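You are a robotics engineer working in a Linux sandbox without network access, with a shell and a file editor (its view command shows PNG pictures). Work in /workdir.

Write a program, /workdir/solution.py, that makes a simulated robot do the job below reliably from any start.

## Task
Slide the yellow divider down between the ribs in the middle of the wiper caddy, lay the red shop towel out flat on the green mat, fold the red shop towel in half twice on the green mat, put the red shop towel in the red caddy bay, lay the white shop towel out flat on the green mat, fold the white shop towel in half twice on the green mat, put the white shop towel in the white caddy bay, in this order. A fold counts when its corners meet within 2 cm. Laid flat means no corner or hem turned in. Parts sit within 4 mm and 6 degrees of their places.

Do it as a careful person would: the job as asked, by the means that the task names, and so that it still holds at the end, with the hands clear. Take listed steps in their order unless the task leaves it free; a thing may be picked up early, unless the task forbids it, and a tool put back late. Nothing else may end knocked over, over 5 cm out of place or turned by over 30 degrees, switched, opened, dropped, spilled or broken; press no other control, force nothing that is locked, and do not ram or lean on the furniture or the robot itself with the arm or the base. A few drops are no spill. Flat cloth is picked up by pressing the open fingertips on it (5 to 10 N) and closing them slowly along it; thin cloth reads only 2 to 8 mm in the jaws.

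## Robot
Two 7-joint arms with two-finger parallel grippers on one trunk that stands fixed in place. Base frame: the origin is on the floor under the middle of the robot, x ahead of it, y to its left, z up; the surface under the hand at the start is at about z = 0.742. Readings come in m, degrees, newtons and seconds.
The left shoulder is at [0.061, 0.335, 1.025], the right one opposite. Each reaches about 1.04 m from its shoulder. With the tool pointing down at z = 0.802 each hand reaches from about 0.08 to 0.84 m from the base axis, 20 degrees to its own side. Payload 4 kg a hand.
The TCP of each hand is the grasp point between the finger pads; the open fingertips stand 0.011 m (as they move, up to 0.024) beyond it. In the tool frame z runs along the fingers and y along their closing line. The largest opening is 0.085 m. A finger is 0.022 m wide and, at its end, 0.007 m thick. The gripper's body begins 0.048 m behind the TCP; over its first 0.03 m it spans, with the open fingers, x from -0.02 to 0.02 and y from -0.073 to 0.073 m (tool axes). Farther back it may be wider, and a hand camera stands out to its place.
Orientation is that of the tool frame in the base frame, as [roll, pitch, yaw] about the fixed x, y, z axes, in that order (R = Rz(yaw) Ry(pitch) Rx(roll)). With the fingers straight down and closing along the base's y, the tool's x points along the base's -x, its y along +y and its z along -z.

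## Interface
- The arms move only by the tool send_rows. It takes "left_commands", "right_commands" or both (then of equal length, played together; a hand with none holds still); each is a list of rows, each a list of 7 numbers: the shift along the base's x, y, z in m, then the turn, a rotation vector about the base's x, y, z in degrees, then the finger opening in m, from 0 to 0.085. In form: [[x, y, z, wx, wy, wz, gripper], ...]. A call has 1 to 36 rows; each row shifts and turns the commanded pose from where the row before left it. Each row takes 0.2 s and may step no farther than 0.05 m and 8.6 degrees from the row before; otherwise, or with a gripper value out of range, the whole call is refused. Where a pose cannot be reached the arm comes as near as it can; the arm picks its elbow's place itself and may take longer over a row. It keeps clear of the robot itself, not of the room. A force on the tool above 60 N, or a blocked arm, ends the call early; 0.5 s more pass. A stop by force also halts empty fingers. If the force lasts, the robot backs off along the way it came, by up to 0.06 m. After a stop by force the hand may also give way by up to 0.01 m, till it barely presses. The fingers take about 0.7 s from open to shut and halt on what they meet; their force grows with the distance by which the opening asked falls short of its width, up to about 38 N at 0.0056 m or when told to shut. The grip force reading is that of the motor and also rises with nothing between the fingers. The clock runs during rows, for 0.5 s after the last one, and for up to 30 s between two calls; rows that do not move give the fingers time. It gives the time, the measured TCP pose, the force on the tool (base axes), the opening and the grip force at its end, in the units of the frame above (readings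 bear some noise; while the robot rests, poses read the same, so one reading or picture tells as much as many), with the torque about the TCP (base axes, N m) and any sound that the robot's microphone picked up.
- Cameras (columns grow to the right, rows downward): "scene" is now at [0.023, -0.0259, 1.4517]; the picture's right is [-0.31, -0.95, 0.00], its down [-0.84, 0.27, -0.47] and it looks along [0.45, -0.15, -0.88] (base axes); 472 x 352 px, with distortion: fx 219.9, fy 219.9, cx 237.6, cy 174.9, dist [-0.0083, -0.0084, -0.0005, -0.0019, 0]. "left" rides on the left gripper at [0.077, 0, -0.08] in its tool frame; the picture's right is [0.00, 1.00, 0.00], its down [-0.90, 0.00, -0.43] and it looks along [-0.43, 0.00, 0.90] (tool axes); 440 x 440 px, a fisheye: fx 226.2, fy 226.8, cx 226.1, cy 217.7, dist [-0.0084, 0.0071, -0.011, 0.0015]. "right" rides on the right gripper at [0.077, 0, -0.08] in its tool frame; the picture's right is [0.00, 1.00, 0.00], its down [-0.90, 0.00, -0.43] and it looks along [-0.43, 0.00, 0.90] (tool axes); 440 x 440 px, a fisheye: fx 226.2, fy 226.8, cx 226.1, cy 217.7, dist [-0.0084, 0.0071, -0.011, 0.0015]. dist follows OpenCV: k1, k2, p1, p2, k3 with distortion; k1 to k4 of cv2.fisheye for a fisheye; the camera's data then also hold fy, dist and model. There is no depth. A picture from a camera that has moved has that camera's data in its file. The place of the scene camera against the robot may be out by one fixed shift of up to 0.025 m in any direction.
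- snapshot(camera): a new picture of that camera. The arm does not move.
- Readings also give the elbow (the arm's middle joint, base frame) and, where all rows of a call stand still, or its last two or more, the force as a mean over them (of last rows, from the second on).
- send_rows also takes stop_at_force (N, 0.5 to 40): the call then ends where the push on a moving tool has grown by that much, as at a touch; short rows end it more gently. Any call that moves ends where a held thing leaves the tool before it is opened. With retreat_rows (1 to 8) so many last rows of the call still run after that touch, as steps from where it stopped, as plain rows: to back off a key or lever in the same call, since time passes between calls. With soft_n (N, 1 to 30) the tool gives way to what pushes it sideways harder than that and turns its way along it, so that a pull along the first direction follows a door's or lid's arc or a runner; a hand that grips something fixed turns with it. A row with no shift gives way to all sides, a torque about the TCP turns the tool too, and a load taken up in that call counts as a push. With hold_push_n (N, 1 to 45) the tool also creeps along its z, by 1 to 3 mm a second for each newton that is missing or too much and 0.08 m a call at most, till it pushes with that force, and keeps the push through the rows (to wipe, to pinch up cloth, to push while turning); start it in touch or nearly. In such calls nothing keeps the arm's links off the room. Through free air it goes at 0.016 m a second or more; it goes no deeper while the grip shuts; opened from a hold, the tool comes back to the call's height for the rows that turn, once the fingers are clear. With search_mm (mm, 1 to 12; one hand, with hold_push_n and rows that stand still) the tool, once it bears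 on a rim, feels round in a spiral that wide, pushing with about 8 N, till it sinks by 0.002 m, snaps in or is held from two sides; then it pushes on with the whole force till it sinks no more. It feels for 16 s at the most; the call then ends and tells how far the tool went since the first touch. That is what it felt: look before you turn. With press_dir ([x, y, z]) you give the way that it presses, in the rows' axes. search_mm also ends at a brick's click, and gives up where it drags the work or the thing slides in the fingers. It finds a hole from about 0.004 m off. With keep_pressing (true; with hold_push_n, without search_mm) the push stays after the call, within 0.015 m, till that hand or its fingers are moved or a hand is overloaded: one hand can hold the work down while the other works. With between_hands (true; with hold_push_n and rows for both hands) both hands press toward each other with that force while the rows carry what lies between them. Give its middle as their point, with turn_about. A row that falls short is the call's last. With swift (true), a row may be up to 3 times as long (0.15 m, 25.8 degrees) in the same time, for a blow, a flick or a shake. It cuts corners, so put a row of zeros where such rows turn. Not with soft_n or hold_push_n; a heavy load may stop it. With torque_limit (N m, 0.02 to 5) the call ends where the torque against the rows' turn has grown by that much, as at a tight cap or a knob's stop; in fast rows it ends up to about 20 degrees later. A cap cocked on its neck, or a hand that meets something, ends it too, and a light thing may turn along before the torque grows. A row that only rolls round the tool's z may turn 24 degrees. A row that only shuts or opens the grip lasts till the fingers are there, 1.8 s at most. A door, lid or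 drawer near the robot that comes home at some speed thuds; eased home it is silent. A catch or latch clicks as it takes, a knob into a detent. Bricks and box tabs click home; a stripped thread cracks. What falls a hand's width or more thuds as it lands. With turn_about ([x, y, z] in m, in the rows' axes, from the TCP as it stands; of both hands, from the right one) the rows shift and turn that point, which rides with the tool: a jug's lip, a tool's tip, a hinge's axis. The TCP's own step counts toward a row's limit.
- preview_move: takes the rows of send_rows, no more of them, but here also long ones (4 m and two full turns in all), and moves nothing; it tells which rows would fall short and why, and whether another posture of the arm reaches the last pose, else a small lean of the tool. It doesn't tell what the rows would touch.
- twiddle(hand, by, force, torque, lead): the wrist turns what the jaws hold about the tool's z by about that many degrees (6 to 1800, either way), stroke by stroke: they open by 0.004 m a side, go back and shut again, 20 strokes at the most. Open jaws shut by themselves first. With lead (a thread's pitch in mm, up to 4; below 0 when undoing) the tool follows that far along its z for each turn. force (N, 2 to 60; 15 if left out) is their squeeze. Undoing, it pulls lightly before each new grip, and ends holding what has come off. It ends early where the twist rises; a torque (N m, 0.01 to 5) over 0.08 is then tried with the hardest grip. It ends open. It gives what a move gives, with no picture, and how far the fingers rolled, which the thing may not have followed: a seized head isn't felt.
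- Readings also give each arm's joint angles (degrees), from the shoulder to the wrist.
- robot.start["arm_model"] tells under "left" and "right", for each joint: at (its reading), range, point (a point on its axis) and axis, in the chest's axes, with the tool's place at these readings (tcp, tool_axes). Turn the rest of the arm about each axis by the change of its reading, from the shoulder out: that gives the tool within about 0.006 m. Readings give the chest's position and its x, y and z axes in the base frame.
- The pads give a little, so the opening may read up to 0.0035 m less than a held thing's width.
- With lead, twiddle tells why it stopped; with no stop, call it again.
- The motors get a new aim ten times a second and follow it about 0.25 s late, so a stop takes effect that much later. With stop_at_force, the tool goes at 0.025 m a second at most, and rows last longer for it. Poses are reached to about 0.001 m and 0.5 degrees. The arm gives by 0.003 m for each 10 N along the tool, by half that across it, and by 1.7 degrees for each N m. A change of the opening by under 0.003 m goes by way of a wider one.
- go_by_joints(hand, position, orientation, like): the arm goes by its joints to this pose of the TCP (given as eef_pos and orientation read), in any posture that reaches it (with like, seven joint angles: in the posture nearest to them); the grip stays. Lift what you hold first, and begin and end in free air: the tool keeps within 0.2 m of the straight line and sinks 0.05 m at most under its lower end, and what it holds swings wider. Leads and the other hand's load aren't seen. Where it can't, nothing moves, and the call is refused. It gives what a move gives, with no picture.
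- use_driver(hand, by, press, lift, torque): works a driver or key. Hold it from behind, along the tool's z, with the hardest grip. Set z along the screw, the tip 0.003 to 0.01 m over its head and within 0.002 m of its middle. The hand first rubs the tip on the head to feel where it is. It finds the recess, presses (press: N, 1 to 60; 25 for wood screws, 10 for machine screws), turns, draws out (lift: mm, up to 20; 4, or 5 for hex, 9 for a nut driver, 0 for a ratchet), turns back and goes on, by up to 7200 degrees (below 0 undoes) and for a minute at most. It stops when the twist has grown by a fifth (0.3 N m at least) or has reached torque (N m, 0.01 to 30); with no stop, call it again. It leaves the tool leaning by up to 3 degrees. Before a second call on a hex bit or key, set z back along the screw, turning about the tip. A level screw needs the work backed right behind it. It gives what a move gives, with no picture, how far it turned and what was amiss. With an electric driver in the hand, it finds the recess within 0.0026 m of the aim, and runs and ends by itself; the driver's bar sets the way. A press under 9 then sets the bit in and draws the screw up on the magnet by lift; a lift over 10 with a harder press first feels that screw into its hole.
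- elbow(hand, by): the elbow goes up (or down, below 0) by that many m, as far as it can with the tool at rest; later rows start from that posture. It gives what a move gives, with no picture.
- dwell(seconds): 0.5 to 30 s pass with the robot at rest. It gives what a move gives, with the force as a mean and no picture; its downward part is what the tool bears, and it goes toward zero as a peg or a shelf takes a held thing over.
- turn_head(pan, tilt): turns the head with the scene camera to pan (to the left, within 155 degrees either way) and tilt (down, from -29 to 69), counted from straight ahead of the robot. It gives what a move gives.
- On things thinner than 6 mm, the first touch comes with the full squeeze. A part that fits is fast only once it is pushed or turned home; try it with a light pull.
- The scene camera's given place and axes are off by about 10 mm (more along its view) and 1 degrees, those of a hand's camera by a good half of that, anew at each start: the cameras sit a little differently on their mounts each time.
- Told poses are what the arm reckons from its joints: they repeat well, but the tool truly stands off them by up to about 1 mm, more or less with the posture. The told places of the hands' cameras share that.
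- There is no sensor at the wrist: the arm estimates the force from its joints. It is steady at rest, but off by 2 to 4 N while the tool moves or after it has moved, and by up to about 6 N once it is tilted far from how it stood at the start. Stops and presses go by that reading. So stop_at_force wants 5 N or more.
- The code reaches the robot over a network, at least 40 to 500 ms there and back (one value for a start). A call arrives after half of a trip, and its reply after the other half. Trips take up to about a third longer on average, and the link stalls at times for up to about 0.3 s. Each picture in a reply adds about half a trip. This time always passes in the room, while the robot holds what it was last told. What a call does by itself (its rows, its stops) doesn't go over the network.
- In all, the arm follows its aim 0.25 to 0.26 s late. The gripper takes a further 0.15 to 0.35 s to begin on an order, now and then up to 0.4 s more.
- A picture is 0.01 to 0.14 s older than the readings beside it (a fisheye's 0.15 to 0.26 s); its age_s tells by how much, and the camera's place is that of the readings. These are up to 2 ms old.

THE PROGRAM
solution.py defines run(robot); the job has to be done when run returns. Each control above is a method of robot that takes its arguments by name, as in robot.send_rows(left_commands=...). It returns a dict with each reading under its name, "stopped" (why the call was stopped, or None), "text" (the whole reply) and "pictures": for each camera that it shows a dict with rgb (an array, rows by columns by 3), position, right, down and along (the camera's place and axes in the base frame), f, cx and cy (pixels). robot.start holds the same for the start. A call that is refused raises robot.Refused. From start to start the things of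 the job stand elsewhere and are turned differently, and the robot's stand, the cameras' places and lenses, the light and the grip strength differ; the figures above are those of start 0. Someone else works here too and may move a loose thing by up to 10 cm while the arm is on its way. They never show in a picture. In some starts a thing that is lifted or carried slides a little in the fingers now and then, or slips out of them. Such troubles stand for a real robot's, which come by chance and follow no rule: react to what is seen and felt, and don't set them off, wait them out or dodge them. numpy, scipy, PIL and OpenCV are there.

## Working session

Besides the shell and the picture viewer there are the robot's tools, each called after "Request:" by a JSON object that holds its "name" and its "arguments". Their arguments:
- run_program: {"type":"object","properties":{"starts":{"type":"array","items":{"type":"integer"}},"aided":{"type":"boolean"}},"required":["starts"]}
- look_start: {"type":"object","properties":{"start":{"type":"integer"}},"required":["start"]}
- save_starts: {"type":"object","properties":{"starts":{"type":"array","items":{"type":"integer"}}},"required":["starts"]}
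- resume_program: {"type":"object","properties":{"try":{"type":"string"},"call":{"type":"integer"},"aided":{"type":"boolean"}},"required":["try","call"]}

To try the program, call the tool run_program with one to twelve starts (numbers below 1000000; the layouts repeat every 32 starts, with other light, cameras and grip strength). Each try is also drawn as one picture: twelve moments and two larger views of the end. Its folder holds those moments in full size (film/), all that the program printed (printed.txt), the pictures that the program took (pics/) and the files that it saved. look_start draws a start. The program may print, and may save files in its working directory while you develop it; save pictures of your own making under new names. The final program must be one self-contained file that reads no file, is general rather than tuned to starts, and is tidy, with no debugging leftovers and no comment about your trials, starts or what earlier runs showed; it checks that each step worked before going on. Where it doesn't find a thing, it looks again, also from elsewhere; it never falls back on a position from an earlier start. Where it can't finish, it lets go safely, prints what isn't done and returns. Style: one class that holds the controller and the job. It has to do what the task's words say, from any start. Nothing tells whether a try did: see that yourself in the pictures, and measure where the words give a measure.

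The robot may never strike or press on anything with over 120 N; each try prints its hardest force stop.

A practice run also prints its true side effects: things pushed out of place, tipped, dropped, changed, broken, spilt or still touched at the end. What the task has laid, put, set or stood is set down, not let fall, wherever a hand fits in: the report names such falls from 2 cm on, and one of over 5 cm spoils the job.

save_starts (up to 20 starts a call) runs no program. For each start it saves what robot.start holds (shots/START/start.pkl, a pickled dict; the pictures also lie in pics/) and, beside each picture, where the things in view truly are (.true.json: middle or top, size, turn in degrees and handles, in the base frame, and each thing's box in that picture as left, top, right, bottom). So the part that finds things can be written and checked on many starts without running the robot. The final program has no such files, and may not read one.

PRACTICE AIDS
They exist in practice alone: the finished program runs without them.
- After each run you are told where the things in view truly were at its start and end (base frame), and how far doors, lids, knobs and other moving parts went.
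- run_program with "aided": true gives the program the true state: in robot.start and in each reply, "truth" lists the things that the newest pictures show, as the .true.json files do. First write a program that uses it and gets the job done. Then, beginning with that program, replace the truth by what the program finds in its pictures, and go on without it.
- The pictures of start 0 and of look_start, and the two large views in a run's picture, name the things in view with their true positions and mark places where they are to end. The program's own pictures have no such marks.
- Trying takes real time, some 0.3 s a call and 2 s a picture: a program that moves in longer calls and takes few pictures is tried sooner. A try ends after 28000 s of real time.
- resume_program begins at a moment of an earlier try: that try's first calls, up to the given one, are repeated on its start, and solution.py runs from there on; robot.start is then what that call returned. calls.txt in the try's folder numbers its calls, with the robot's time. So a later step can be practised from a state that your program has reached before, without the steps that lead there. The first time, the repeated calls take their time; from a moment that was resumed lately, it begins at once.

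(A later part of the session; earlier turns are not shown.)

```bash
cd /workdir && cat src/50_towel.py src/60_spread.py
```

```text
    # ------------------------------------------------------------------ seeing the towels

    def towel_in(self, view, colour):
        """The outline of the towel that lies on the table or the mat, or None."""
        cell = 0.002
        rgb, seen, places = self.top_view(view, self.on_mat(0.1, 0.15), 0.55, MAT_Z + 0.002, cell)
        bare = (self.mask_of(rgb, "table") | self.mask_of(rgb, "green")) & seen
        room = np.zeros(seen.shape, np.uint8)
        for patch in self.patches(cv2.erode(bare.astype(np.uint8), np.ones((3, 3))))[:1]:
            cv2.fillConvexPoly(room, cv2.convexHull(cv2.findNonZero(patch.astype(np.uint8))), 1)
        room = seen & (room > 0)
        if self.caddy is not None:
            away = self.unit(self.nearest_turn(self.caddy[2] + 90, self.bearing(self.caddy[:2] - self.mat[:2]), 180))
            room &= self.outside_box(places - 0.15 * away, self.caddy, CADDY_SIZE + 0.3) > 0.006
        cloth = (self.mask_of(rgb, colour) & room).astype(np.uint8)
        cloth = cv2.morphologyEx(cloth, cv2.MORPH_CLOSE, np.ones((3, 3)))
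        cloth = cv2.morphologyEx(cloth, cv2.MORPH_OPEN, np.ones((2, 2)), anchor=(0, 0))
        for patch in self.patches(cloth, 0.008 / cell ** 2):
            rim = (cv2.dilate(patch.astype(np.uint8), np.ones((9, 9))) > 0) & ~patch
            if bare[rim].mean() > 0.5 and cloth[patch].mean() > 0.75 and patch.sum() * cell ** 2 < 0.11:
                return self.outline_of(view, patch, places)
        return None

    def outline_of(self, view, patch, places):
        """The border of a patch of the top view, each point moved onto the edge in the picture."""
        contour = cv2.findContours(patch.astype(np.uint8), cv2.RETR_EXTERNAL, cv2.CHAIN_APPROX_NONE)[0][0]
        points = places[contour[:, 0, 1], contour[:, 0, 0]]
        along = np.roll(points, -3, axis=0) - np.roll(points, 3, axis=0)
        across = along[:, ::-1] * [1.0, -1.0] / (np.linalg.norm(along, axis=1, keepdims=True) + 1e-9)
        offsets = np.linspace(-0.007, 0.007, 29)
        probes = points[:, None] + offsets[:, None] * across[:, None]
        rgb, _ = self.sample(view, np.dstack([probes, np.full(probes.shape[:2], MAT_Z + 0.002)]))
        near, far = rgb[:, :3].mean(axis=1), rgb[:, -3:].mean(axis=1)
        share = np.einsum("ijk,ik->ij", rgb - near[:, None], far - near) / (np.sum((far - near) ** 2, axis=1) + 1e-6)[:, None]
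        shifts = [np.interp(0.5, np.maximum.accumulate(row), offsets) for row in share]
        return gaussian_filter1d(points + np.clip(shifts, -0.004, 0.004)[:, None] * across, 0.7, axis=0, mode="wrap")

    def locate_towel(self, colour, place=None):
        """The towel's outline, seen from above."""
        def finder(view):
            return self.towel_in(view, colour)

        if place is None:
            place = self.search(finder, colour + " towel", self.survey[::-1]).mean(axis=0)
        return self.look_down_on(place, 0.38, finder, colour + " towel")[1]

    @staticmethod
    def area_of(outline):
        return cv2.contourArea(np.float32(outline * 1000)) * 1e-6

    @staticmethod
    def depth_in(outline, point):
        """How far a point lies inside an outline."""
        return cv2.pointPolygonTest(np.float32(outline * 1000), (1000 * float(point[0]), 1000 * float(point[1])), True) / 1000

    def corners_of(self, outline):
        """The largest quadrilateral in the outline's hull: far left, near left, near right, far right."""
        hull = outline[cv2.convexHull(np.float32(outline * 1000), returnPoints=False)[:, 0]]
        spans = hull[None] - hull[:, None]
        areas = spans[:, :, None, 0] * spans[:, None, :, 1] - spans[:, :, None, 1] * spans[:, None, :, 0]
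        first, third = np.unravel_index(np.argmax(np.ptp(areas, axis=2)), areas.shape[:2])
        corners = hull[[first, np.argmin(areas[first, third]), third, np.argmax(areas[first, third])]]
        return max((np.roll(corners, -k, axis=0) for k in range(4)),
                   key=lambda c: (c[0] + c[1] - c[2] - c[3])[1] + (c[0] + c[3] - c[1] - c[2])[0])

    @staticmethod
    def sides_of(corners):
        return np.linalg.norm(corners - np.roll(corners, -1, axis=0), axis=1)

    def overhang(self, outline):
        """How far an outline stands out over the mat's edge."""
        return self.outside_box(outline, self.mat, MAT_SIZE).max()

    def tip_angles(self, outline):
        """The angle of the outline at each of its four corners; one that is turned in is blunt."""
        ahead, behind = np.roll(outline, 7, axis=0) - outline, np.roll(outline, -7, axis=0) - outline
        cosines = np.sum(ahead * behind, axis=1) / np.linalg.norm(ahead, axis=1) / np.linalg.norm(behind, axis=1)
        return np.degrees(np.arccos([cosines[np.linalg.norm(outline - corner, axis=1) < 0.008].max()
                                     for corner in self.corners_of(outline)]))

    def unevenness(self, outline):
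        """How far the outline is from the whole square on the mat; up to 1 the towel lies flat."""
        return max((TOWEL_SIDE - self.sides_of(self.corners_of(outline)).min()) / 0.015,
                   (TOWEL_SIDE - np.sqrt(self.area_of(outline))) / 0.0095,
                   (self.tip_angles(outline).max() - 90) / 28, 1.2 + self.overhang(outline) / 0.01)

    # ------------------------------------------------------------------ pinching cloth

    def bite(self, outline, corner, outward, inward, tail):
        """Where the jaws' middle goes at a corner, with up to `tail` of cloth beyond the outer
        finger. The jaws close along `outward`, and `inward` leads from the corner along that hem."""
        offsets = np.arange(0.05, -0.15, -0.002)
        for aside in np.arange(0.009, 0.06, 0.003):
            on = np.array([self.depth_in(outline, corner + aside * inward + k * outward) > 0 for k in offsets])
            hem = int(np.argmax(on))
            spare = 0.002 * np.argmin(np.r_[on[hem:], False]) - PINCH_GAP - 0.006
            if spare >= 0.005:
                return corner + (aside + 0.004) * inward + (offsets[hem] - min(tail, spare) - PINCH_GAP / 2) * outward
        return corner + 0.025 * (inward - outward)

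    @staticmethod
    def fingertip(gap):
        """How far the fingertips stand beyond the TCP at this opening."""
        return FINGERTIP - 0.013 * (gap / OPEN) ** 2.5

    def tip_of(self, pose):
        return pose[:3] + self.rotation(pose).apply([0.0, 0.0, self.fingertip(pose[6])])

    def touching(self, hand, at, yaws, gap=PINCH_GAP, liked=0.0, tilt=(0.0, 0.0)):
        """The pose that sets both fingertips down at `at`. To reach it the hand may lean, but only
        about the jaws' closing line, since both fingers have to bear on the cloth."""
        poses = []
        for lean, yaw in itertools.product(sorted(range(-24, 46, 3), key=lambda lean: abs(lean - liked)), yaws):
            pose = np.r_[at, MAT_Z + 0.003, yaw, lean * self.unit(yaw) + tilt, gap]
            pose[:3] -= self.rotation(pose).apply([0.0, 0.0, self.fingertip(gap)])
            edge = np.clip(lean / 10, -1, 1) * FINGER_WIDTH / 2 * np.cos(np.radians(lean))
            pose[:3] += np.r_[-0.6 * edge * self.unit(yaw), FINGER_WIDTH / 2 * abs(np.sin(np.radians(lean)))]
            poses.append(pose)
        return min(poses, key=lambda pose: max(self.overreach(hand, pose), 0.003))

    def still_there(self, hand, colour, outline):
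        """Whether the hand's camera sees the towel where its outline was."""
        rgb, seen, places = self.top_view(self.shoot(hand), self.aim[hand], 0.09, MAT_Z + 0.006, 0.004)
        depth = np.apply_along_axis(lambda point: self.depth_in(outline, point), 2, places)
        bare = (self.mask_of(rgb, "table") | self.mask_of(rgb, "green"))[seen & (depth > 0.008)]
        cloth = self.mask_of(rgb, colour)[seen & (depth < -0.015) & (depth > -0.03)]
        return bare.sum() <= 0.1 * bare.size and cloth.sum() <= 0.35 * cloth.size

    def pinch(self, colour, outline, grasps, push=8.0, drift=(0.0, 0.0)):
        """Presses the open fingertips of one or both hands on the cloth and draws them together."""
        goals = {hand: self.altered(grasps[hand], by=[0.0, 0.0, 0.06]) if hand in grasps else self.parking(hand)
                 for hand in HANDS}
        self.fly(settle=1, **goals)
        if not self.still_there(next(iter(grasps)), colour, outline):
            raise RuntimeError(f"the {colour} towel was not where it had been seen")
        self.move({**{hand: self.altered(pose, by=[0.0, 0.0, 0.012]) for hand, pose in grasps.items()}, "step": 0.02},
                  {**grasps, "step": 0.006})
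        self.squeeze(grasps, push, drift)
        if min(map(self.gap, grasps)) < 0.001:
            raise RuntimeError(f"a pinch on the {colour} towel caught nothing")

    def squeeze(self, grasps, push, drift):
        """Shuts the jaws slowly while they press on the cloth, then eases off and grips firmly."""
        width = max(pose[6] for pose in grasps.values())
        for settle in (4, 1, 1):
            gap = max(map(self.gap, grasps))
            legs = [{**self.raised(grasps, 0.0, gap), "rows": settle}]
            for left in np.linspace(gap, 0.0, max(int(gap / SQUEEZE_STEP), 1) + 1)[1:]:
                shift = np.r_[np.multiply(drift, (gap - left) / width), self.fingertip(left) - self.fingertip(gap)]
                legs.append({hand: self.altered(self.aim[hand], by=shift, gap=left) for hand in grasps})
            if self.attempt(*legs, hold_push_n=push) or max(map(self.gap, grasps)) < 0.012:
                break
        eased = {hand: self.altered(self.aim[hand], z=self.measured(hand)[2] + 0.001, gap=0.0) for hand in grasps}
        self.let_go({**eased, "rows": 2})
        for _ in range(2):
            weak = [hand for hand in grasps if self.now[hand + "_grasp_force"] < 13]
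            if weak:
                self.attempt({hand: self.altered(eased[hand], gap=self.gap(hand) + 0.0032) for hand in weak},
                             {**{hand: eased[hand] for hand in weak}, "rows": 3})
        for hand in grasps:
            self.aim[hand][6] = 0.0

    def raised(self, hands, height, gap=None):
        return {hand: self.altered(self.aim[hand], by=[0.0, 0.0, height], gap=gap) for hand in hands}

    def carry(self, *legs):
        """Moves with cloth in the jaws, and checks that it is still there."""
        hands = [hand for hand in HANDS if any(hand in leg for leg in legs)]
        if not self.attempt(*legs) or min(map(self.gap, hands)) < 0.0008:
            raise RuntimeError(self.now["stopped"] or "the cloth could not be carried there")

    def let_go(self, *legs, **options):
        """Plays legs in which the jaws give up the cloth, also past a stop for that very reason."""
        for leg in legs:
            if not self.attempt(leg, **options) and "left the tool" in (self.now["stopped"] or ""):
                self.attempt(leg, **options)

    # ------------------------------------------------------------------ spreading with one hand

    def towel_place(self):
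        """Where on the mat a flat towel is best in reach of both hands."""
        return self.on_mat(np.clip((0.533 - self.mat[0]) / 3, -0.015, 0.015), np.clip(-self.mat[1] / 5, 0.0, 0.028))

    def tip_grasp(self, hand, outline, tip, outward, inward):
        outward = self.unit(self.bearing(outward))
        across = self.unit(self.nearest_turn(self.bearing(outward) + 90, self.bearing(inward), 180))
        yaws = [self.nearest_turn(self.bearing(outward) + 90, turn * SIDE[hand], 180) for turn in (80, 160)]
        return self.touching(hand, self.bite(outline, tip, outward, across, 0.006), yaws)

    def drag(self, colour, outline):
        """Draws the towel onto the mat by its leading corner, which pulls the hems there straight."""
        middle = outline.mean(axis=0)
        hand = "left" if middle[1] > self.mat[1] - 0.03 else "right"
        lead = -SIDE[hand] * self.unit(self.mat[2] + 90)
        way = 1 if (middle - self.mat[:2]) @ self.unit(self.mat[2]) < 0.08 else -1
        ahead = way * self.unit(self.mat[2])
        corner = max(self.corners_of(outline), key=lambda point: point @ (ahead + lead))
        outward = self.unit(self.bearing(corner - middle)) + 0.7 * lead
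        self.pinch(colour, outline, {hand: self.tip_grasp(hand, outline, corner, outward, -ahead)})
        self.carry({**self.raised([hand], 0.05), "step": 0.025})
        end = self.towel_place() + (0.09 - 0.015 * way) * ahead + 0.115 * lead
        entry = end - 0.235 * lead + np.clip((self.aim[hand][:2] - end) @ ahead, -0.2, 0.0) * ahead
        self.trail(hand, entry, 0.09, end)

    def shake_out(self, colour, outline, shunned):
        """Lifts the bunched towel by a tip till it hangs free, and trails it over the mat."""
        middle, choices = outline.mean(axis=0), []
        for hand, tip in itertools.product(HANDS, self.corners_of(outline)):
            grasp = self.tip_grasp(hand, outline, tip, tip - middle, self.mat[:2] - tip)
            score = np.linalg.norm(tip - middle) + (tip - middle) @ [-0.1, 0.1] + 0.02 * SIDE[hand]
            score -= 20 * self.overreach(hand, grasp) + max(self.overhang(tip[None]), 0.0)
            score -= 0.1 * sum(np.linalg.norm(tip - place) < 0.03 for place in shunned)
            choices.append((score, hand, grasp, tip))
        _, hand, grasp, tip = max(choices, key=lambda choice: choice[0])
        shunned.append(tip)
        self.pinch(colour, outline, {hand: grasp})
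        self.carry({**self.raised([hand], 0.15), "step": 0.03})
        self.hang_and_trail(hand)

    def hang_and_trail(self, hand):
        start, end = (0.26, -0.16) if hand == "left" else (-0.18, 0.21)
        left = self.unit(self.mat[2] + 90)
        self.trail(hand, self.towel_place() + start * left, 0.39, self.towel_place() + end * left)

    def trail(self, hand, entry, height, end):
        """Takes what the hand holds from over `entry` down to `end`, and lets it go there."""
        path = [[*entry, TOUCH_Z + height], [*(0.77 * end + 0.23 * entry), TOUCH_Z + 0.05], [*end, TOUCH_Z + 0.006]]
        self.attempt(*({hand: self.reach(hand, point, self.aim[hand][3], 0.0), "step": 0.035} for point in path))
        if self.aim[hand][2] > TOUCH_Z + 0.03:
            self.attempt({hand: self.reach(hand, path[-1], self.aim[hand][3], 0.0), "step": 0.035})
        self.let_go({**self.raised([hand], 0.0, PINCH_GAP), "rows": 3})

    # ------------------------------------------------------------------ spreading with both hands

    @staticmethod
    def splay(spacing):
        """How far both hands lean apart at this spacing, so that their cameras stay clear."""
        return np.clip((0.235 - spacing) / 0.0034, 0.0, 24.0)

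    def pair_places(self, ahead, spacing):
        middle = self.towel_place() + ahead * self.unit(self.mat[2])
        return {hand: middle + SIDE[hand] * spacing / 2 * self.unit(self.mat[2] + 90) for hand in HANDS}

    def pair_at(self, ahead, height, spacing, tilt=0.0):
        """Both hands side by side, `ahead` of the middle of the towel's place and this high over it."""
        yaws = {hand: self.mat[2] + 90 * SIDE[hand] for hand in HANDS}
        return {hand: self.reach(hand, [*at, TOUCH_Z + height], yaws[hand], 0.0,
                                 self.splay(spacing) * self.unit(yaws[hand]) + tilt * self.unit(self.mat[2]))
                for hand, at in self.pair_places(ahead, spacing).items()}

    def spacing_of(self, poses):
        """The distance between the fingertips of both hands in these poses."""
        return np.linalg.norm((self.tip_of(poses["left"]) - self.tip_of(poses["right"]))[:2])

    def hem_grasps(self, outline, ends, way):
        """The pinches at the left and right ends of a far hem (way 1) or a near one (way -1)."""
        along = self.bearing(ends[0] - ends[1])
        places = [self.bite(outline, end, way * self.unit(along - 90), -SIDE[hand] * self.unit(along), TAIL)
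                  for hand, end in zip(HANDS, ends)]
        splay = self.splay(np.linalg.norm(places[0] - places[1]))
        return {hand: self.touching(hand, at, [along - 90 + 90 * SIDE[hand]], liked=splay)
                for hand, at in zip(HANDS, places)}

    def choose_hem(self, outline, liked, shunned):
        """The way, the grasps and the middle of the edge that both hands can best take, or None."""
        choices = []
        for pair in itertools.combinations(self.corners_of(outline), 2):
            ends = np.array(sorted(pair, key=lambda point: -point[1]))
            along, length = self.bearing(ends[0] - ends[1]), np.linalg.norm(ends[0] - ends[1])
            if abs(along - 90) > 55 or length < 0.19 or self.overhang(ends) > 0.06:
                continue
            beyond = (outline - ends[0]) @ self.unit(along - 90)
            way = 1 if beyond.max() < -beyond.min() else -1
            grasps = self.hem_grasps(outline, ends, way)
            tried = sum(np.linalg.norm(ends.mean(axis=0) - place) < 0.03 for place in shunned)
            if tried < 2 and self.spacing_of(grasps) > 0.16 and max(self.overreach(hand, grasps[hand]) for hand in HANDS) < 0.004:
                cost = abs(along - 90) / 45 + (way != liked) + abs(length - TOWEL_SIDE) / 0.05 + 0.5 * tried
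                choices.append((cost + (way * beyond).max() / 0.05, way, grasps, ends.mean(axis=0)))
        return min(choices, key=lambda choice: choice[0])[1:] if choices else None

    def hang_and_lay(self, colour, outline, way, grasps):
        """Lifts the towel by two corners till it hangs free, draws it taut and lays it down."""
        spacing = self.spacing_of(grasps) - 0.012
        widest = TOWEL_SIDE - 0.023 if self.area_of(outline) > 0.8 * TOWEL_SIDE ** 2 else 0.36
        self.pinch(colour, outline, grasps)
        self.carry({**self.raised(HANDS, 0.03), "step": 0.015},
                   self.pair_at(0.0, 0.2, spacing), self.pair_at(-0.19 * way, 0.29, spacing), {"rows": 2})
        if spacing < widest:
            self.attempt({**self.pair_at(-0.19 * way, 0.29, widest), "step": 0.003}, stop_at_force=7)
        spacing = self.spacing_of(self.aim) - 0.005
        tilt, retreat = LANDING
        self.carry({**self.pair_at(-0.19 * way, 0.26, spacing), "step": 0.02},
                   {**self.pair_at(0.02 * way, 0.055, spacing, -tilt * way), "step": 0.03},
                   {**self.pair_at((0.087 - TAIL + retreat) * way, TAIL + 0.004, spacing, -tilt * way), "step": 0.015},
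                   {"rows": 1}, {**self.pair_at((0.087 - TAIL) * way, 0.003, spacing, -tilt * way), "step": 0.008})
        self.stroke_out(way, spacing)

    def stroke_out(self, way, spacing):
        """Presses the pinched hem on the mat and draws its pleat flat between the parting fingers."""
        def pressing(ahead, gap, wider=0.0):
            return {hand: self.touching(hand, at, [self.mat[2] + 90 * SIDE[hand]], gap, self.splay(spacing))
                    for hand, at in self.pair_places((ahead - TAIL) * way, spacing + wider).items()}

        self.carry(pressing(0.087, 0.0))
        self.attempt({**pressing(0.087, 0.0), "rows": 4}, {**pressing(0.125, 0.04, 0.003), "rows": 7, "ramp": True},
                     {**pressing(0.142, 0.068, 0.005), "rows": 6, "ramp": True}, {"rows": 2}, hold_push_n=7)
        self.let_go({**self.raised(HANDS, 0.03, 0.068), "step": 0.015})

    def pull_apart(self, ends, length):
        """Presses a fingertip on each end of a diagonal and draws it out to this length."""
        along = self.unit(self.bearing(ends[0] - ends[1]))
        stroke = (length - np.linalg.norm(ends[0] - ends[1])) / 2

        def tips(out, height=0.0):
            return {hand: self.reach(hand, [*(end + SIDE[hand] * (out - 0.033) * along), TOUCH_Z + height], 90 * SIDE[hand], 0.0)
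                    for hand, end in zip(HANDS, ends)}

        self.fly(**tips(0.0, 0.025))
        self.move({**tips(0.0), "step": 0.01})
        self.attempt({**tips(0.0), "rows": 4}, {**tips(stroke + 0.003), "step": 0.003}, {"rows": 1},
                     hold_push_n=8, press_dir=[0.0, 0.0, -1.0])
        self.move({**tips(stroke, -0.002)}, {**tips(stroke, 0.03), "step": 0.01})

    def square_up(self, colour, outline):
        """Draws out the short diagonal of a towel that lies askew; gives its new outline."""
        corners = self.corners_of(outline)
        short, long = sorted((corners[[0, 2]], corners[[1, 3]]), key=lambda ends: np.linalg.norm(ends[0] - ends[1]))
        if np.linalg.norm(long[0] - long[1]) - np.linalg.norm(short[0] - short[1]) < 0.012:
            return outline
        self.pull_apart(short, 0.428)
        return self.locate_towel(colour, outline.mean(axis=0))

    def give_up_cloth(self):
        """Lays down on the mat whatever cloth the hands hold, and opens them."""
        holding = [hand for hand in HANDS if self.aim[hand][6] == 0.0 and self.gap(hand) > 0.0008]
        raised = [hand for hand in holding if self.aim[hand][2] > TOUCH_Z + 0.05]
        if len(raised) == 1:
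            hand, other = raised[0], OTHER[raised[0]]
            self.attempt({other: self.altered(self.aim[other], z=max(self.aim[other][2], TRAVEL_Z), gap=OPEN)})
            self.attempt({other: self.parking(other)})
            self.hang_and_trail(hand)
        elif raised:
            self.attempt({**self.pair_at(0.08, 0.01, self.spacing_of(self.aim)), "step": 0.03})
        self.let_go({**{hand: self.altered(self.aim[hand], gap=max(self.aim[hand][6], PINCH_GAP))
                        for hand in HANDS}, "rows": 3})

    def spread(self, colour, place=None, way=1):
        """Lays the towel out flat on the mat and gives its outline."""
        shunned, best, idle = [], 0.0, 0
        for turn in range(24):
            outline = self.locate_towel(colour, place)
            if self.unevenness(outline) < 1.0 + 0.05 * max(turn - 8, 0):
                outline = self.square_up(colour, outline)
                if self.unevenness(outline) < 1.15 + 0.05 * max(turn - 8, 0):
                    return outline
            openness = self.area_of(outline) / TOWEL_SIDE ** 2
            idle = 0 if openness > min(best + 0.03, 0.75) else idle + 1
            best = max(best, openness)
            hem = self.choose_hem(outline, way, shunned) if idle < 4 else None
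            try:
                if hem is not None:
                    shunned.append(hem[2])
                    self.hang_and_lay(colour, outline, *hem[:2])
                elif self.overhang(outline.mean(axis=0)[None]) > 0.0:
                    self.drag(colour, outline)
                else:
                    best = 0.0
                    self.shake_out(colour, outline, shunned)
                place, way, shunned = self.towel_place(), 1 if hem is None else -hem[0], []
            except RuntimeError as trouble:
                print(f"Spreading the {colour} towel again: {trouble}")
                self.give_up_cloth()
                place = outline.mean(axis=0)
        raise RuntimeError(f"the {colour} towel could not be laid flat")
```

```bash
cd /workdir && cat src/70_fold.py; echo ------; cat dev/e44.py; echo -----; cat dev/e35.py; echo -----; cat dev/e39.py
```

```text
    # ------------------------------------------------------------------ folding

    def bay(self, colour):
        return self.caddy[:2] + BAY_OFFSET * (1 if colour == "red" else -1) * self.unit(self.caddy[2])

    def strip_place(self, colour):
        """The middle and the bearing of the halved towel: in reach, and pointing at its bay."""
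        bay = self.bay(colour)
        middle = self.on_mat(np.clip(np.clip(bay[0], 0.5, 0.57) - self.mat[0], -0.06, 0.05),
                             np.clip(-0.06 - self.mat[1], -0.025, 0.025))
        return middle, self.mat[2] + 90 + np.clip(130 * (bay[0] - middle[0]), -12.0, 20.0)

    def fold_once(self, colour, outline):
        """Lifts the flat towel by its middle line and lays the halves down, hems away from the robot."""
        far_left, near_left, near_right, far_right = self.corners_of(outline)
        ends = (far_left + near_left) / 2, (far_right + near_right) / 2
        along = self.bearing(ends[0] - ends[1])
        grasps = {hand: self.touching(hand, end + (self.depth_in(outline, end) - 0.014) * SIDE[hand] * self.unit(along),
                                      [along - 90 + 90 * SIDE[hand]]) for hand, end in zip(HANDS, ends)}
        self.pinch(colour, outline, grasps, FOLD_PUSH)
        middle, along = self.strip_place(colour)
        heading, drop = self.unit(along + 90), (TOWEL_SIDE - PINCH_GAP) / 2
        fold = middle + (TOWEL_SIDE / 4 - PINCH_GAP / 2) * heading
        aside = (self.spacing_of(grasps) + 0.007) / 2 * self.unit(along)

        def poses(ahead, height, tilt, gap=0.0):
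            return {hand: self.reach(hand, [*(fold + ahead * heading + SIDE[hand] * aside), TOUCH_Z + height],
                                     along - 90 + 90 * SIDE[hand], gap, tilt * heading) for hand in HANDS}

        self.carry({**self.raised(HANDS, drop + 0.015), "step": 0.02},
                   {**poses(-drop - 0.022, drop + 0.03, 0), "step": 0.025}, {"rows": 3},
                   {**poses(-drop - 0.012, drop + 0.002, 0), "step": 0.02},
                   {**poses(-drop / 2, drop / 2 + 0.01, 15), "step": 0.015},
                   {**poses(-0.015, 0.025, 30), "step": 0.015}, {**poses(0.0, 0.006, 30), "step": 0.01})
        self.let_go({**poses(0.0, 0.009, 30, 0.021), "rows": 3, "ramp": True},
                    {**poses(0.028, 0.042, 30, 0.021), "step": 0.01})
        return self.locate_towel(colour, middle)

    def fold_again(self, colour, outline):
        """Takes the strip by its right end and turns that over onto the left end."""
        still, _, near, corner = self.corners_of(outline)
        way = self.bearing(still - corner)
        heading, out = self.unit(way), self.unit(way - 90)
        self.frame = still, way
        edge = corner + END_ASIDE * self.unit(self.bearing(near - corner))
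        edge -= self.depth_in(outline, edge) * heading
        grasp = self.touching("right", edge + (END_GAP / 2 - END_BEYOND) * heading, [way - 270], END_GAP,
                              tilt=-END_LEAN * heading)
        self.pinch(colour, outline, {"right": grasp}, END_PUSH, END_DRIFT * (END_GAP / 2 - 0.003) * heading)
        self.phase('pinched')
        start = self.tip_of(self.aim["right"])[:2]
        end = still + ((edge - corner) @ out + END_AIM[1]) * out + (END_AIM[0] + END_BEYOND - END_GAP) * heading

        def pose(share, height, tilt, gap=0.0, farther=0.0):
            at = start + share * (end - start) + farther * heading
            return {"right": self.reach("right", [*at, TOUCH_Z + height], way - 270, gap, tilt * END_TILT * heading)}

        self.carry({**pose(0.04, 0.025, 0), "step": 0.01}, {**pose(0.2, 0.7 * END_APEX, 0), "step": 0.015}, {"rows": 1})
        self.phase('top')
        self.carry({**pose(0.45, END_APEX, 0.15), "step": 0.015}, {**pose(0.62, 0.9 * END_APEX, 0.5), "step": 0.015}, {**pose(0.85, 0.55 * END_APEX, 0.85), "step": 0.015},
                   {**pose(1.0, 0.012, 1.0), "step": 0.01})
        self.phase('laid')
        self.let_go({**pose(1.0, 0.02, 1.0, 0.04), "rows": 4, "ramp": True},
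                    {**pose(1.0, 0.024, 1.0, 0.04, 0.03), "step": 0.008},
                    {**pose(1.0, 0.062, 0.7, 0.04, 0.045), "step": 0.01})
        return self.close_look(colour, still - 0.05 * (heading + out), 'F2')

    def close_look(self, colour, place, tag):
        view, outline = self.look_down_on(place, 0.22, lambda view: self.towel_in(view, colour), colour + " towel")
        self.phase(tag, False)
        return outline

    # ------------------------------------------------------------------ stowing

    def stow(self, colour, outline):
        """Lifts the folded towel by its four corners together and trails it into its bay."""
        way = self.box_of(outline, self.strip_place(colour)[1] - 90)[2] + 45
        outward = self.unit(way)
        ahead = outline @ outward
        tip = outline[ahead > ahead.max() - 0.012].mean(axis=0)
        tip += (ahead.max() - tip @ outward) * outward
        grasp = self.touching("right", tip + (0.004 - CORNER_GAP / 2) * outward, [way - 270], CORNER_GAP,
                              tilt=CORNER_LEAN * outward)
        self.pinch(colour, outline, {"right": grasp}, CORNER_PUSH, -END_DRIFT * (CORNER_GAP / 2 - 0.003) * outward)
        self.phase('taken')
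        start = self.tip_of(self.aim["right"])[:2]
        heading = self.nearest_turn(self.caddy[2] + 45, 45.0 if colour == "red" else 135.0, 90)

        def pose(at, way, height, tilt, gap=0.0):
            return {"right": self.reach("right", [*at, TOUCH_Z + height], way - 270, gap, tilt * self.unit(way))}

        def over_bay(ahead, *rest):
            return pose(self.bay(colour) + ahead * self.unit(heading), heading, *rest)

        self.carry({**pose(start - 0.01 * outward, way, 0.04, 5), "step": 0.012})
        self.phase('lifted')
        self.carry({**pose(start - 0.05 * outward, way, 0.14, 5), "step": 0.02},
                   {**pose(start - 0.08 * outward, way, 0.24, 0), "step": 0.02},
                   {**over_bay(-0.09, 0.25, 0), "step": 0.025}, {"rows": 3})
        self.phase('hung')
        self.carry({**over_bay(-0.085, 0.15, 10), "step": 0.015}, {**over_bay(-0.025, 0.09, CORNER_TILT), "step": 0.012})
        self.phase('half')
        self.carry({**over_bay(0.035, 0.035, CORNER_TILT), "step": 0.012}, {**over_bay(0.055, 0.012, CORNER_TILT), "step": 0.008})
        self.phase('in')
        self.let_go({**over_bay(0.055, 0.016, CORNER_TILT, 0.03), "rows": 4, "ramp": True},
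                    {**over_bay(0.075, 0.03, CORNER_TILT, 0.03), "step": 0.008},
                    {**over_bay(0.095, 0.07, CORNER_TILT, 0.03), "step": 0.01})
        self.look("right", self.looking_at("right", self.bay(colour), 0.22))
        self.phase('stowed', False)
------
def fold3(j, colour, outline, gap=0.042, push=26.0, pin=0.017, qin=0.02, qlean=21.0, tilt=30.0, taut=0.008, run=0.08):
    far_left, near_left, near_right, far_right = j.corners_of(outline)
    ends = {'right': (far_left + far_right) / 2, 'left': (near_left + near_right) / 2}
    way = j.bearing(ends['right'] - ends['left'])
    out, heading = j.unit(way), j.unit(way - 90)
    yaws = {'right': way - 180, 'left': way}
    places = {'right': ends['right'] + (j.depth_in(outline, ends['right']) - pin) * out,
              'left': ends['left'] - (j.depth_in(outline, ends['left']) - qin) * out}
    grasps = {h: j.touching(h, places[h], [yaws[h]], gap, liked=-qlean * (h == 'left')) for h in HANDS}
    j.pinch(colour, outline, grasps, push, {h: (0, 0) for h in HANDS})
    j.phase('pinched')
    start = {h: j.tip_of(j.aim[h])[:2] + (taut if h == 'right' else 0.0) * out for h in HANDS}
    drop = (TOWEL_SIDE - gap) / 2
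    end = 0.04
    j.frame = j.frame[0], j.frame[1]
    def poses(ahead, height, t, g=0.0):
        return {h: j.reach(h, [*(start[h] + (end + ahead) * heading), TOUCH_Z + height + 0.004 * (h == 'left')], yaws[h], g, t * heading - qlean * out * (h == 'left')) for h in HANDS}
    j.carry({**poses(-end, 0.04, 0), "step": 0.012})
    j.phase('up')
    j.carry({**poses(-end, drop + 0.015, 0), "step": 0.02},
            {**poses(-drop - run, drop + 0.028, 0), "step": 0.025}, {"rows": 3})
    j.phase('hanging'); j.shoot('left')
    j.carry({**poses(-drop - 0.01, drop - 0.008, 0), "step": 0.015})
    j.phase('brushed'); j.shoot('left')
    j.carry({**poses(-drop / 2, drop / 2 + 0.003, tilt / 2), "step": 0.015},
            {**poses(-0.015, 0.025, tilt), "step": 0.015}, {**poses(0.0, 0.006, tilt), "step": 0.01})
    j.phase('laid')
    j.let_go({**poses(0.0, 0.009, tilt, 0.021), "rows": 3, "ramp": True},
             {**poses(0.028, 0.042, tilt, 0.021), "step": 0.01})
    j.move(j.raised(HANDS, 0.06)); j.fly(left=j.parking('left'))
    return j.close_look(colour, outline.mean(axis=0) - (0.075 - end - gap / 2) * heading, 'F2')

def run(robot):
    j, k = resumed(robot)
    j.colour = colour = 'red'
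    try:
        o = j.towel_in(j.shoot('right'), colour)
        c = j.corners_of(o); j.frame = c[0], j.bearing(c[0] - c[3]); j.phase('F1', False)
        o = fold3(j, colour, o, **ARGS)
    except Exception:
        j.log(traceback.format_exc())
-----
HOLD = 0.0
def squeeze2(self, grasps, push, drifts):
    width = max(pose[6] for pose in grasps.values())
    for settle in (4, 1, 1):
        gap = max(map(self.gap, grasps))
        legs = [{**self.raised(grasps, 0.0, gap), "rows": settle}]
        for left in np.linspace(gap, HOLD, max(int(gap / SQUEEZE_STEP), 1) + 1)[1:]:
            legs.append({hand: self.altered(self.aim[hand], gap=left, by=np.r_[np.multiply(drifts[hand], (gap - left) / width), self.fingertip(left) - self.fingertip(gap)]) for hand in grasps})
        if self.attempt(*legs, hold_push_n=push, press_dir=[0.0, 0.0, -1.0]) or max(map(self.gap, grasps)) < 0.012:
            break
    eased = {hand: self.altered(self.aim[hand], z=self.measured(hand)[2] + 0.001, gap=HOLD) for hand in grasps}
    self.let_go({**eased, "rows": 2})
    for _ in range(2):
        weak = [hand for hand in grasps if self.now[hand + "_grasp_force"] < 13 and (not HOLD or self.gap(hand) > HOLD + 0.002)]
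        if weak:
            self.attempt({hand: self.altered(eased[hand], gap=self.gap(hand) + 0.0032) for hand in weak},
                         {hand: eased[hand] for hand in weak})
    for hand in grasps:
        self.aim[hand][6] = HOLD
Dev.squeeze = squeeze2

def corner_near(j, colour, corner, way):
    rgb, seen, places = j.top_view(j.shoot('right'), corner, 0.06, MAT_Z + 0.002, 0.001)
    cloth = cv2.morphologyEx((j.mask_of(rgb, colour) & seen).astype(np.uint8), cv2.MORPH_OPEN, np.ones((5, 5)))
    axes = np.array([j.unit(way), j.unit(way - 90)])
    points = places[cloth > 0] @ axes.T
    points = points[points.sum(axis=1) > points.sum(axis=1).max() - 0.025]
    return np.percentile(points, 97, axis=0) @ axes

def fold2(j, colour, outline, gap=0.046, beyond=0.006, aside=0.02, qin=0.026, qlean=21.0, apex=0.075, tilt=30.0, aim=0.0, loose=0.025, push=11.0, low=0.01, sweep=0.004, qsweep=0.016):
    still, far_near, near, corner = j.corners_of(outline)
    way = j.bearing(still - corner)
    heading, out = j.unit(way), j.unit(way - 90)
    j.frame = still, way
    edges = {'right': corner - aside * out, 'left': near + qin * out}
    yaws = {'right': way - 270, 'left': way - 90}
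    grasps = {}
    for h in HANDS:
        edges[h] = edges[h] - j.depth_in(outline, edges[h]) * heading
        grasps[h] = j.touching(h, edges[h] + (gap / 2 - beyond) * heading, [yaws[h]], gap, liked=-qlean * (h == 'left'), tilt=-END_LEAN * heading)
    j.pinch(colour, outline, grasps, push, {h: END_DRIFT * (gap / 2 - 0.003) * heading for h in HANDS})
    j.phase('pinched')
    start = {h: j.tip_of(j.aim[h])[:2] for h in HANDS}
    short = -aside * out + (aim + beyond - gap) * heading - start['right']
    def pose(share, height, t, g=HOLD, farther=0.0, q=0.0):
        p = {}
        for h in HANDS:
            at = start[h] + share * (still + short) + farther * heading
            p[h] = j.reach(h, [*at, TOUCH_Z + height + (0.004 + q) * (h == 'left')], yaws[h], g, t * tilt * heading - qlean * out * (h == 'left'))
        return p
    j.carry({**pose(0.04, 0.025, 0), "step": 0.01}, {**pose(0.2, 0.7 * apex, 0), "step": 0.015}, {**pose(0.45, apex, 0.0), "step": 0.015}, {"rows": 2})
    still = corner_near(j, colour, still, way)
    j.frame = still, way
    j.phase('top', False)
    j.carry({**pose(0.62, 0.85 * apex, 0.5), "step": 0.015}, {**pose(0.85, 0.45 * apex, 0.9), "step": 0.015},
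            {**pose(1.0, low, 1.0, q=0.008), "step": 0.01})
    j.phase('laid')
    j.let_go({**pose(1.0, low + 0.006, 1.0, loose, q=0.008), "rows": 4, "ramp": True})
    j.phase('opened')
    j.let_go({**pose(1.0, sweep, 0.0, loose, 0.008, qsweep - sweep), "step": 0.005}, {**pose(1.0, sweep, 0.0, loose, 0.03, qsweep - sweep), "step": 0.005})
    j.phase('sliding'); j.shoot('left')
    j.let_go({**pose(1.0, sweep, 0.0, loose, 0.06, qsweep - sweep), "step": 0.005})
    j.phase('swept')
    j.let_go({**pose(1.0, 0.06, 0.0, loose, 0.07), "step": 0.015})
    j.move(j.raised(HANDS, 0.06)); j.fly(left=j.parking('left'))
    return j.close_look(colour, still - 0.07 * (heading + out), 'F2')

def run(robot):
    j, k = resumed(robot)
    j.colour = colour = 'red'
    try:
        o = j.towel_in(j.shoot('right'), colour)
        c = j.corners_of(o); j.frame = c[0], j.bearing(c[0] - c[3]); j.phase('F1', False)
        o = fold2(j, colour, o, **ARGS)
    except Exception:
        j.log(traceback.format_exc())
-----
def stow4(j, colour, outline, aside=0.01, gap=0.04, beyond=0.007, push=10.0, tilt=0.0, lean=2.5):
    middle, size, way = j.box_of(outline, j.mat[2] - 90)
    out, left = j.unit(way), j.unit(way + 90)
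    edge = middle + size[0] / 2 * out + aside * left
    edge = edge + j.depth_in(outline, edge) * out
    grasp = j.touching('right', edge - (gap / 2 - beyond) * out, [way - 90], gap, tilt=lean * out)
    j.pinch(colour, outline, {'right': grasp}, push, {'right': -END_DRIFT * (gap / 2 - 0.003) * out})
    j.phase('taken')
    start = j.tip_of(j.aim['right'])[:2]
    grip = np.array([(start - middle) @ out, (start - middle) @ left])
    j.log('   PHASE grip', grip, size, way)
    heading = j.nearest_turn(j.caddy[2], -90.0, 90)
    place = j.bay(colour) + grip @ [j.unit(heading), j.unit(heading + 90)]
    def pose(at, way, height, tilt, gap=HOLD):
        return {"right": j.reach("right", [*at, TOUCH_Z + height], way - 90, gap, tilt * j.unit(way))}
    def over_bay(ahead, *rest):
        return pose(place + ahead * j.unit(heading), heading, *rest)
    j.carry({**pose(start - 0.005 * out, way, 0.04, 0), "step": 0.012})
    j.phase('lifted')
    j.carry({**pose(start - 0.04 * out, way, 0.11, 0), "step": 0.02},
               {**pose(start - 0.06 * out, way, 0.16, 0), "step": 0.02},
               {**over_bay(-0.19, 0.16, 0), "step": 0.02}, {"rows": 2})
    j.phase('hung')
    j.carry({**over_bay(-0.14, 0.13, 0), "step": 0.012}, {**over_bay(-0.07, 0.08, tilt), "step": 0.012})
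    j.phase('half')
    j.carry({**over_bay(-0.01, 0.04, tilt), "step": 0.012}, {**over_bay(0.008, 0.01, 0), "step": 0.008}, {**over_bay(0.004, 0.006, 0), "step": 0.008})
    j.phase('in')
    j.let_go({**over_bay(0.008, 0.006, 0, 0.025), "rows": 5, "ramp": True}, {**over_bay(0.008, 0.06, 0, 0.025), "step": 0.01})
    j.look("right", j.looking_at("right", j.bay(colour), 0.22))
    j.phase('stowed', False)

def run(robot):
    j, k = resumed(robot)
    j.colour = colour = 'red'
    try:
        o = j.towel_in(j.shoot('right'), colour)
        c = j.corners_of(o); j.frame = c[0], 90.0; j.order = [0, 3, 1, 2]; j.phase('F2', False)
        stow4(j, colour, o, **ARGS)
    except Exception:
        j.log(traceback.format_exc())
```

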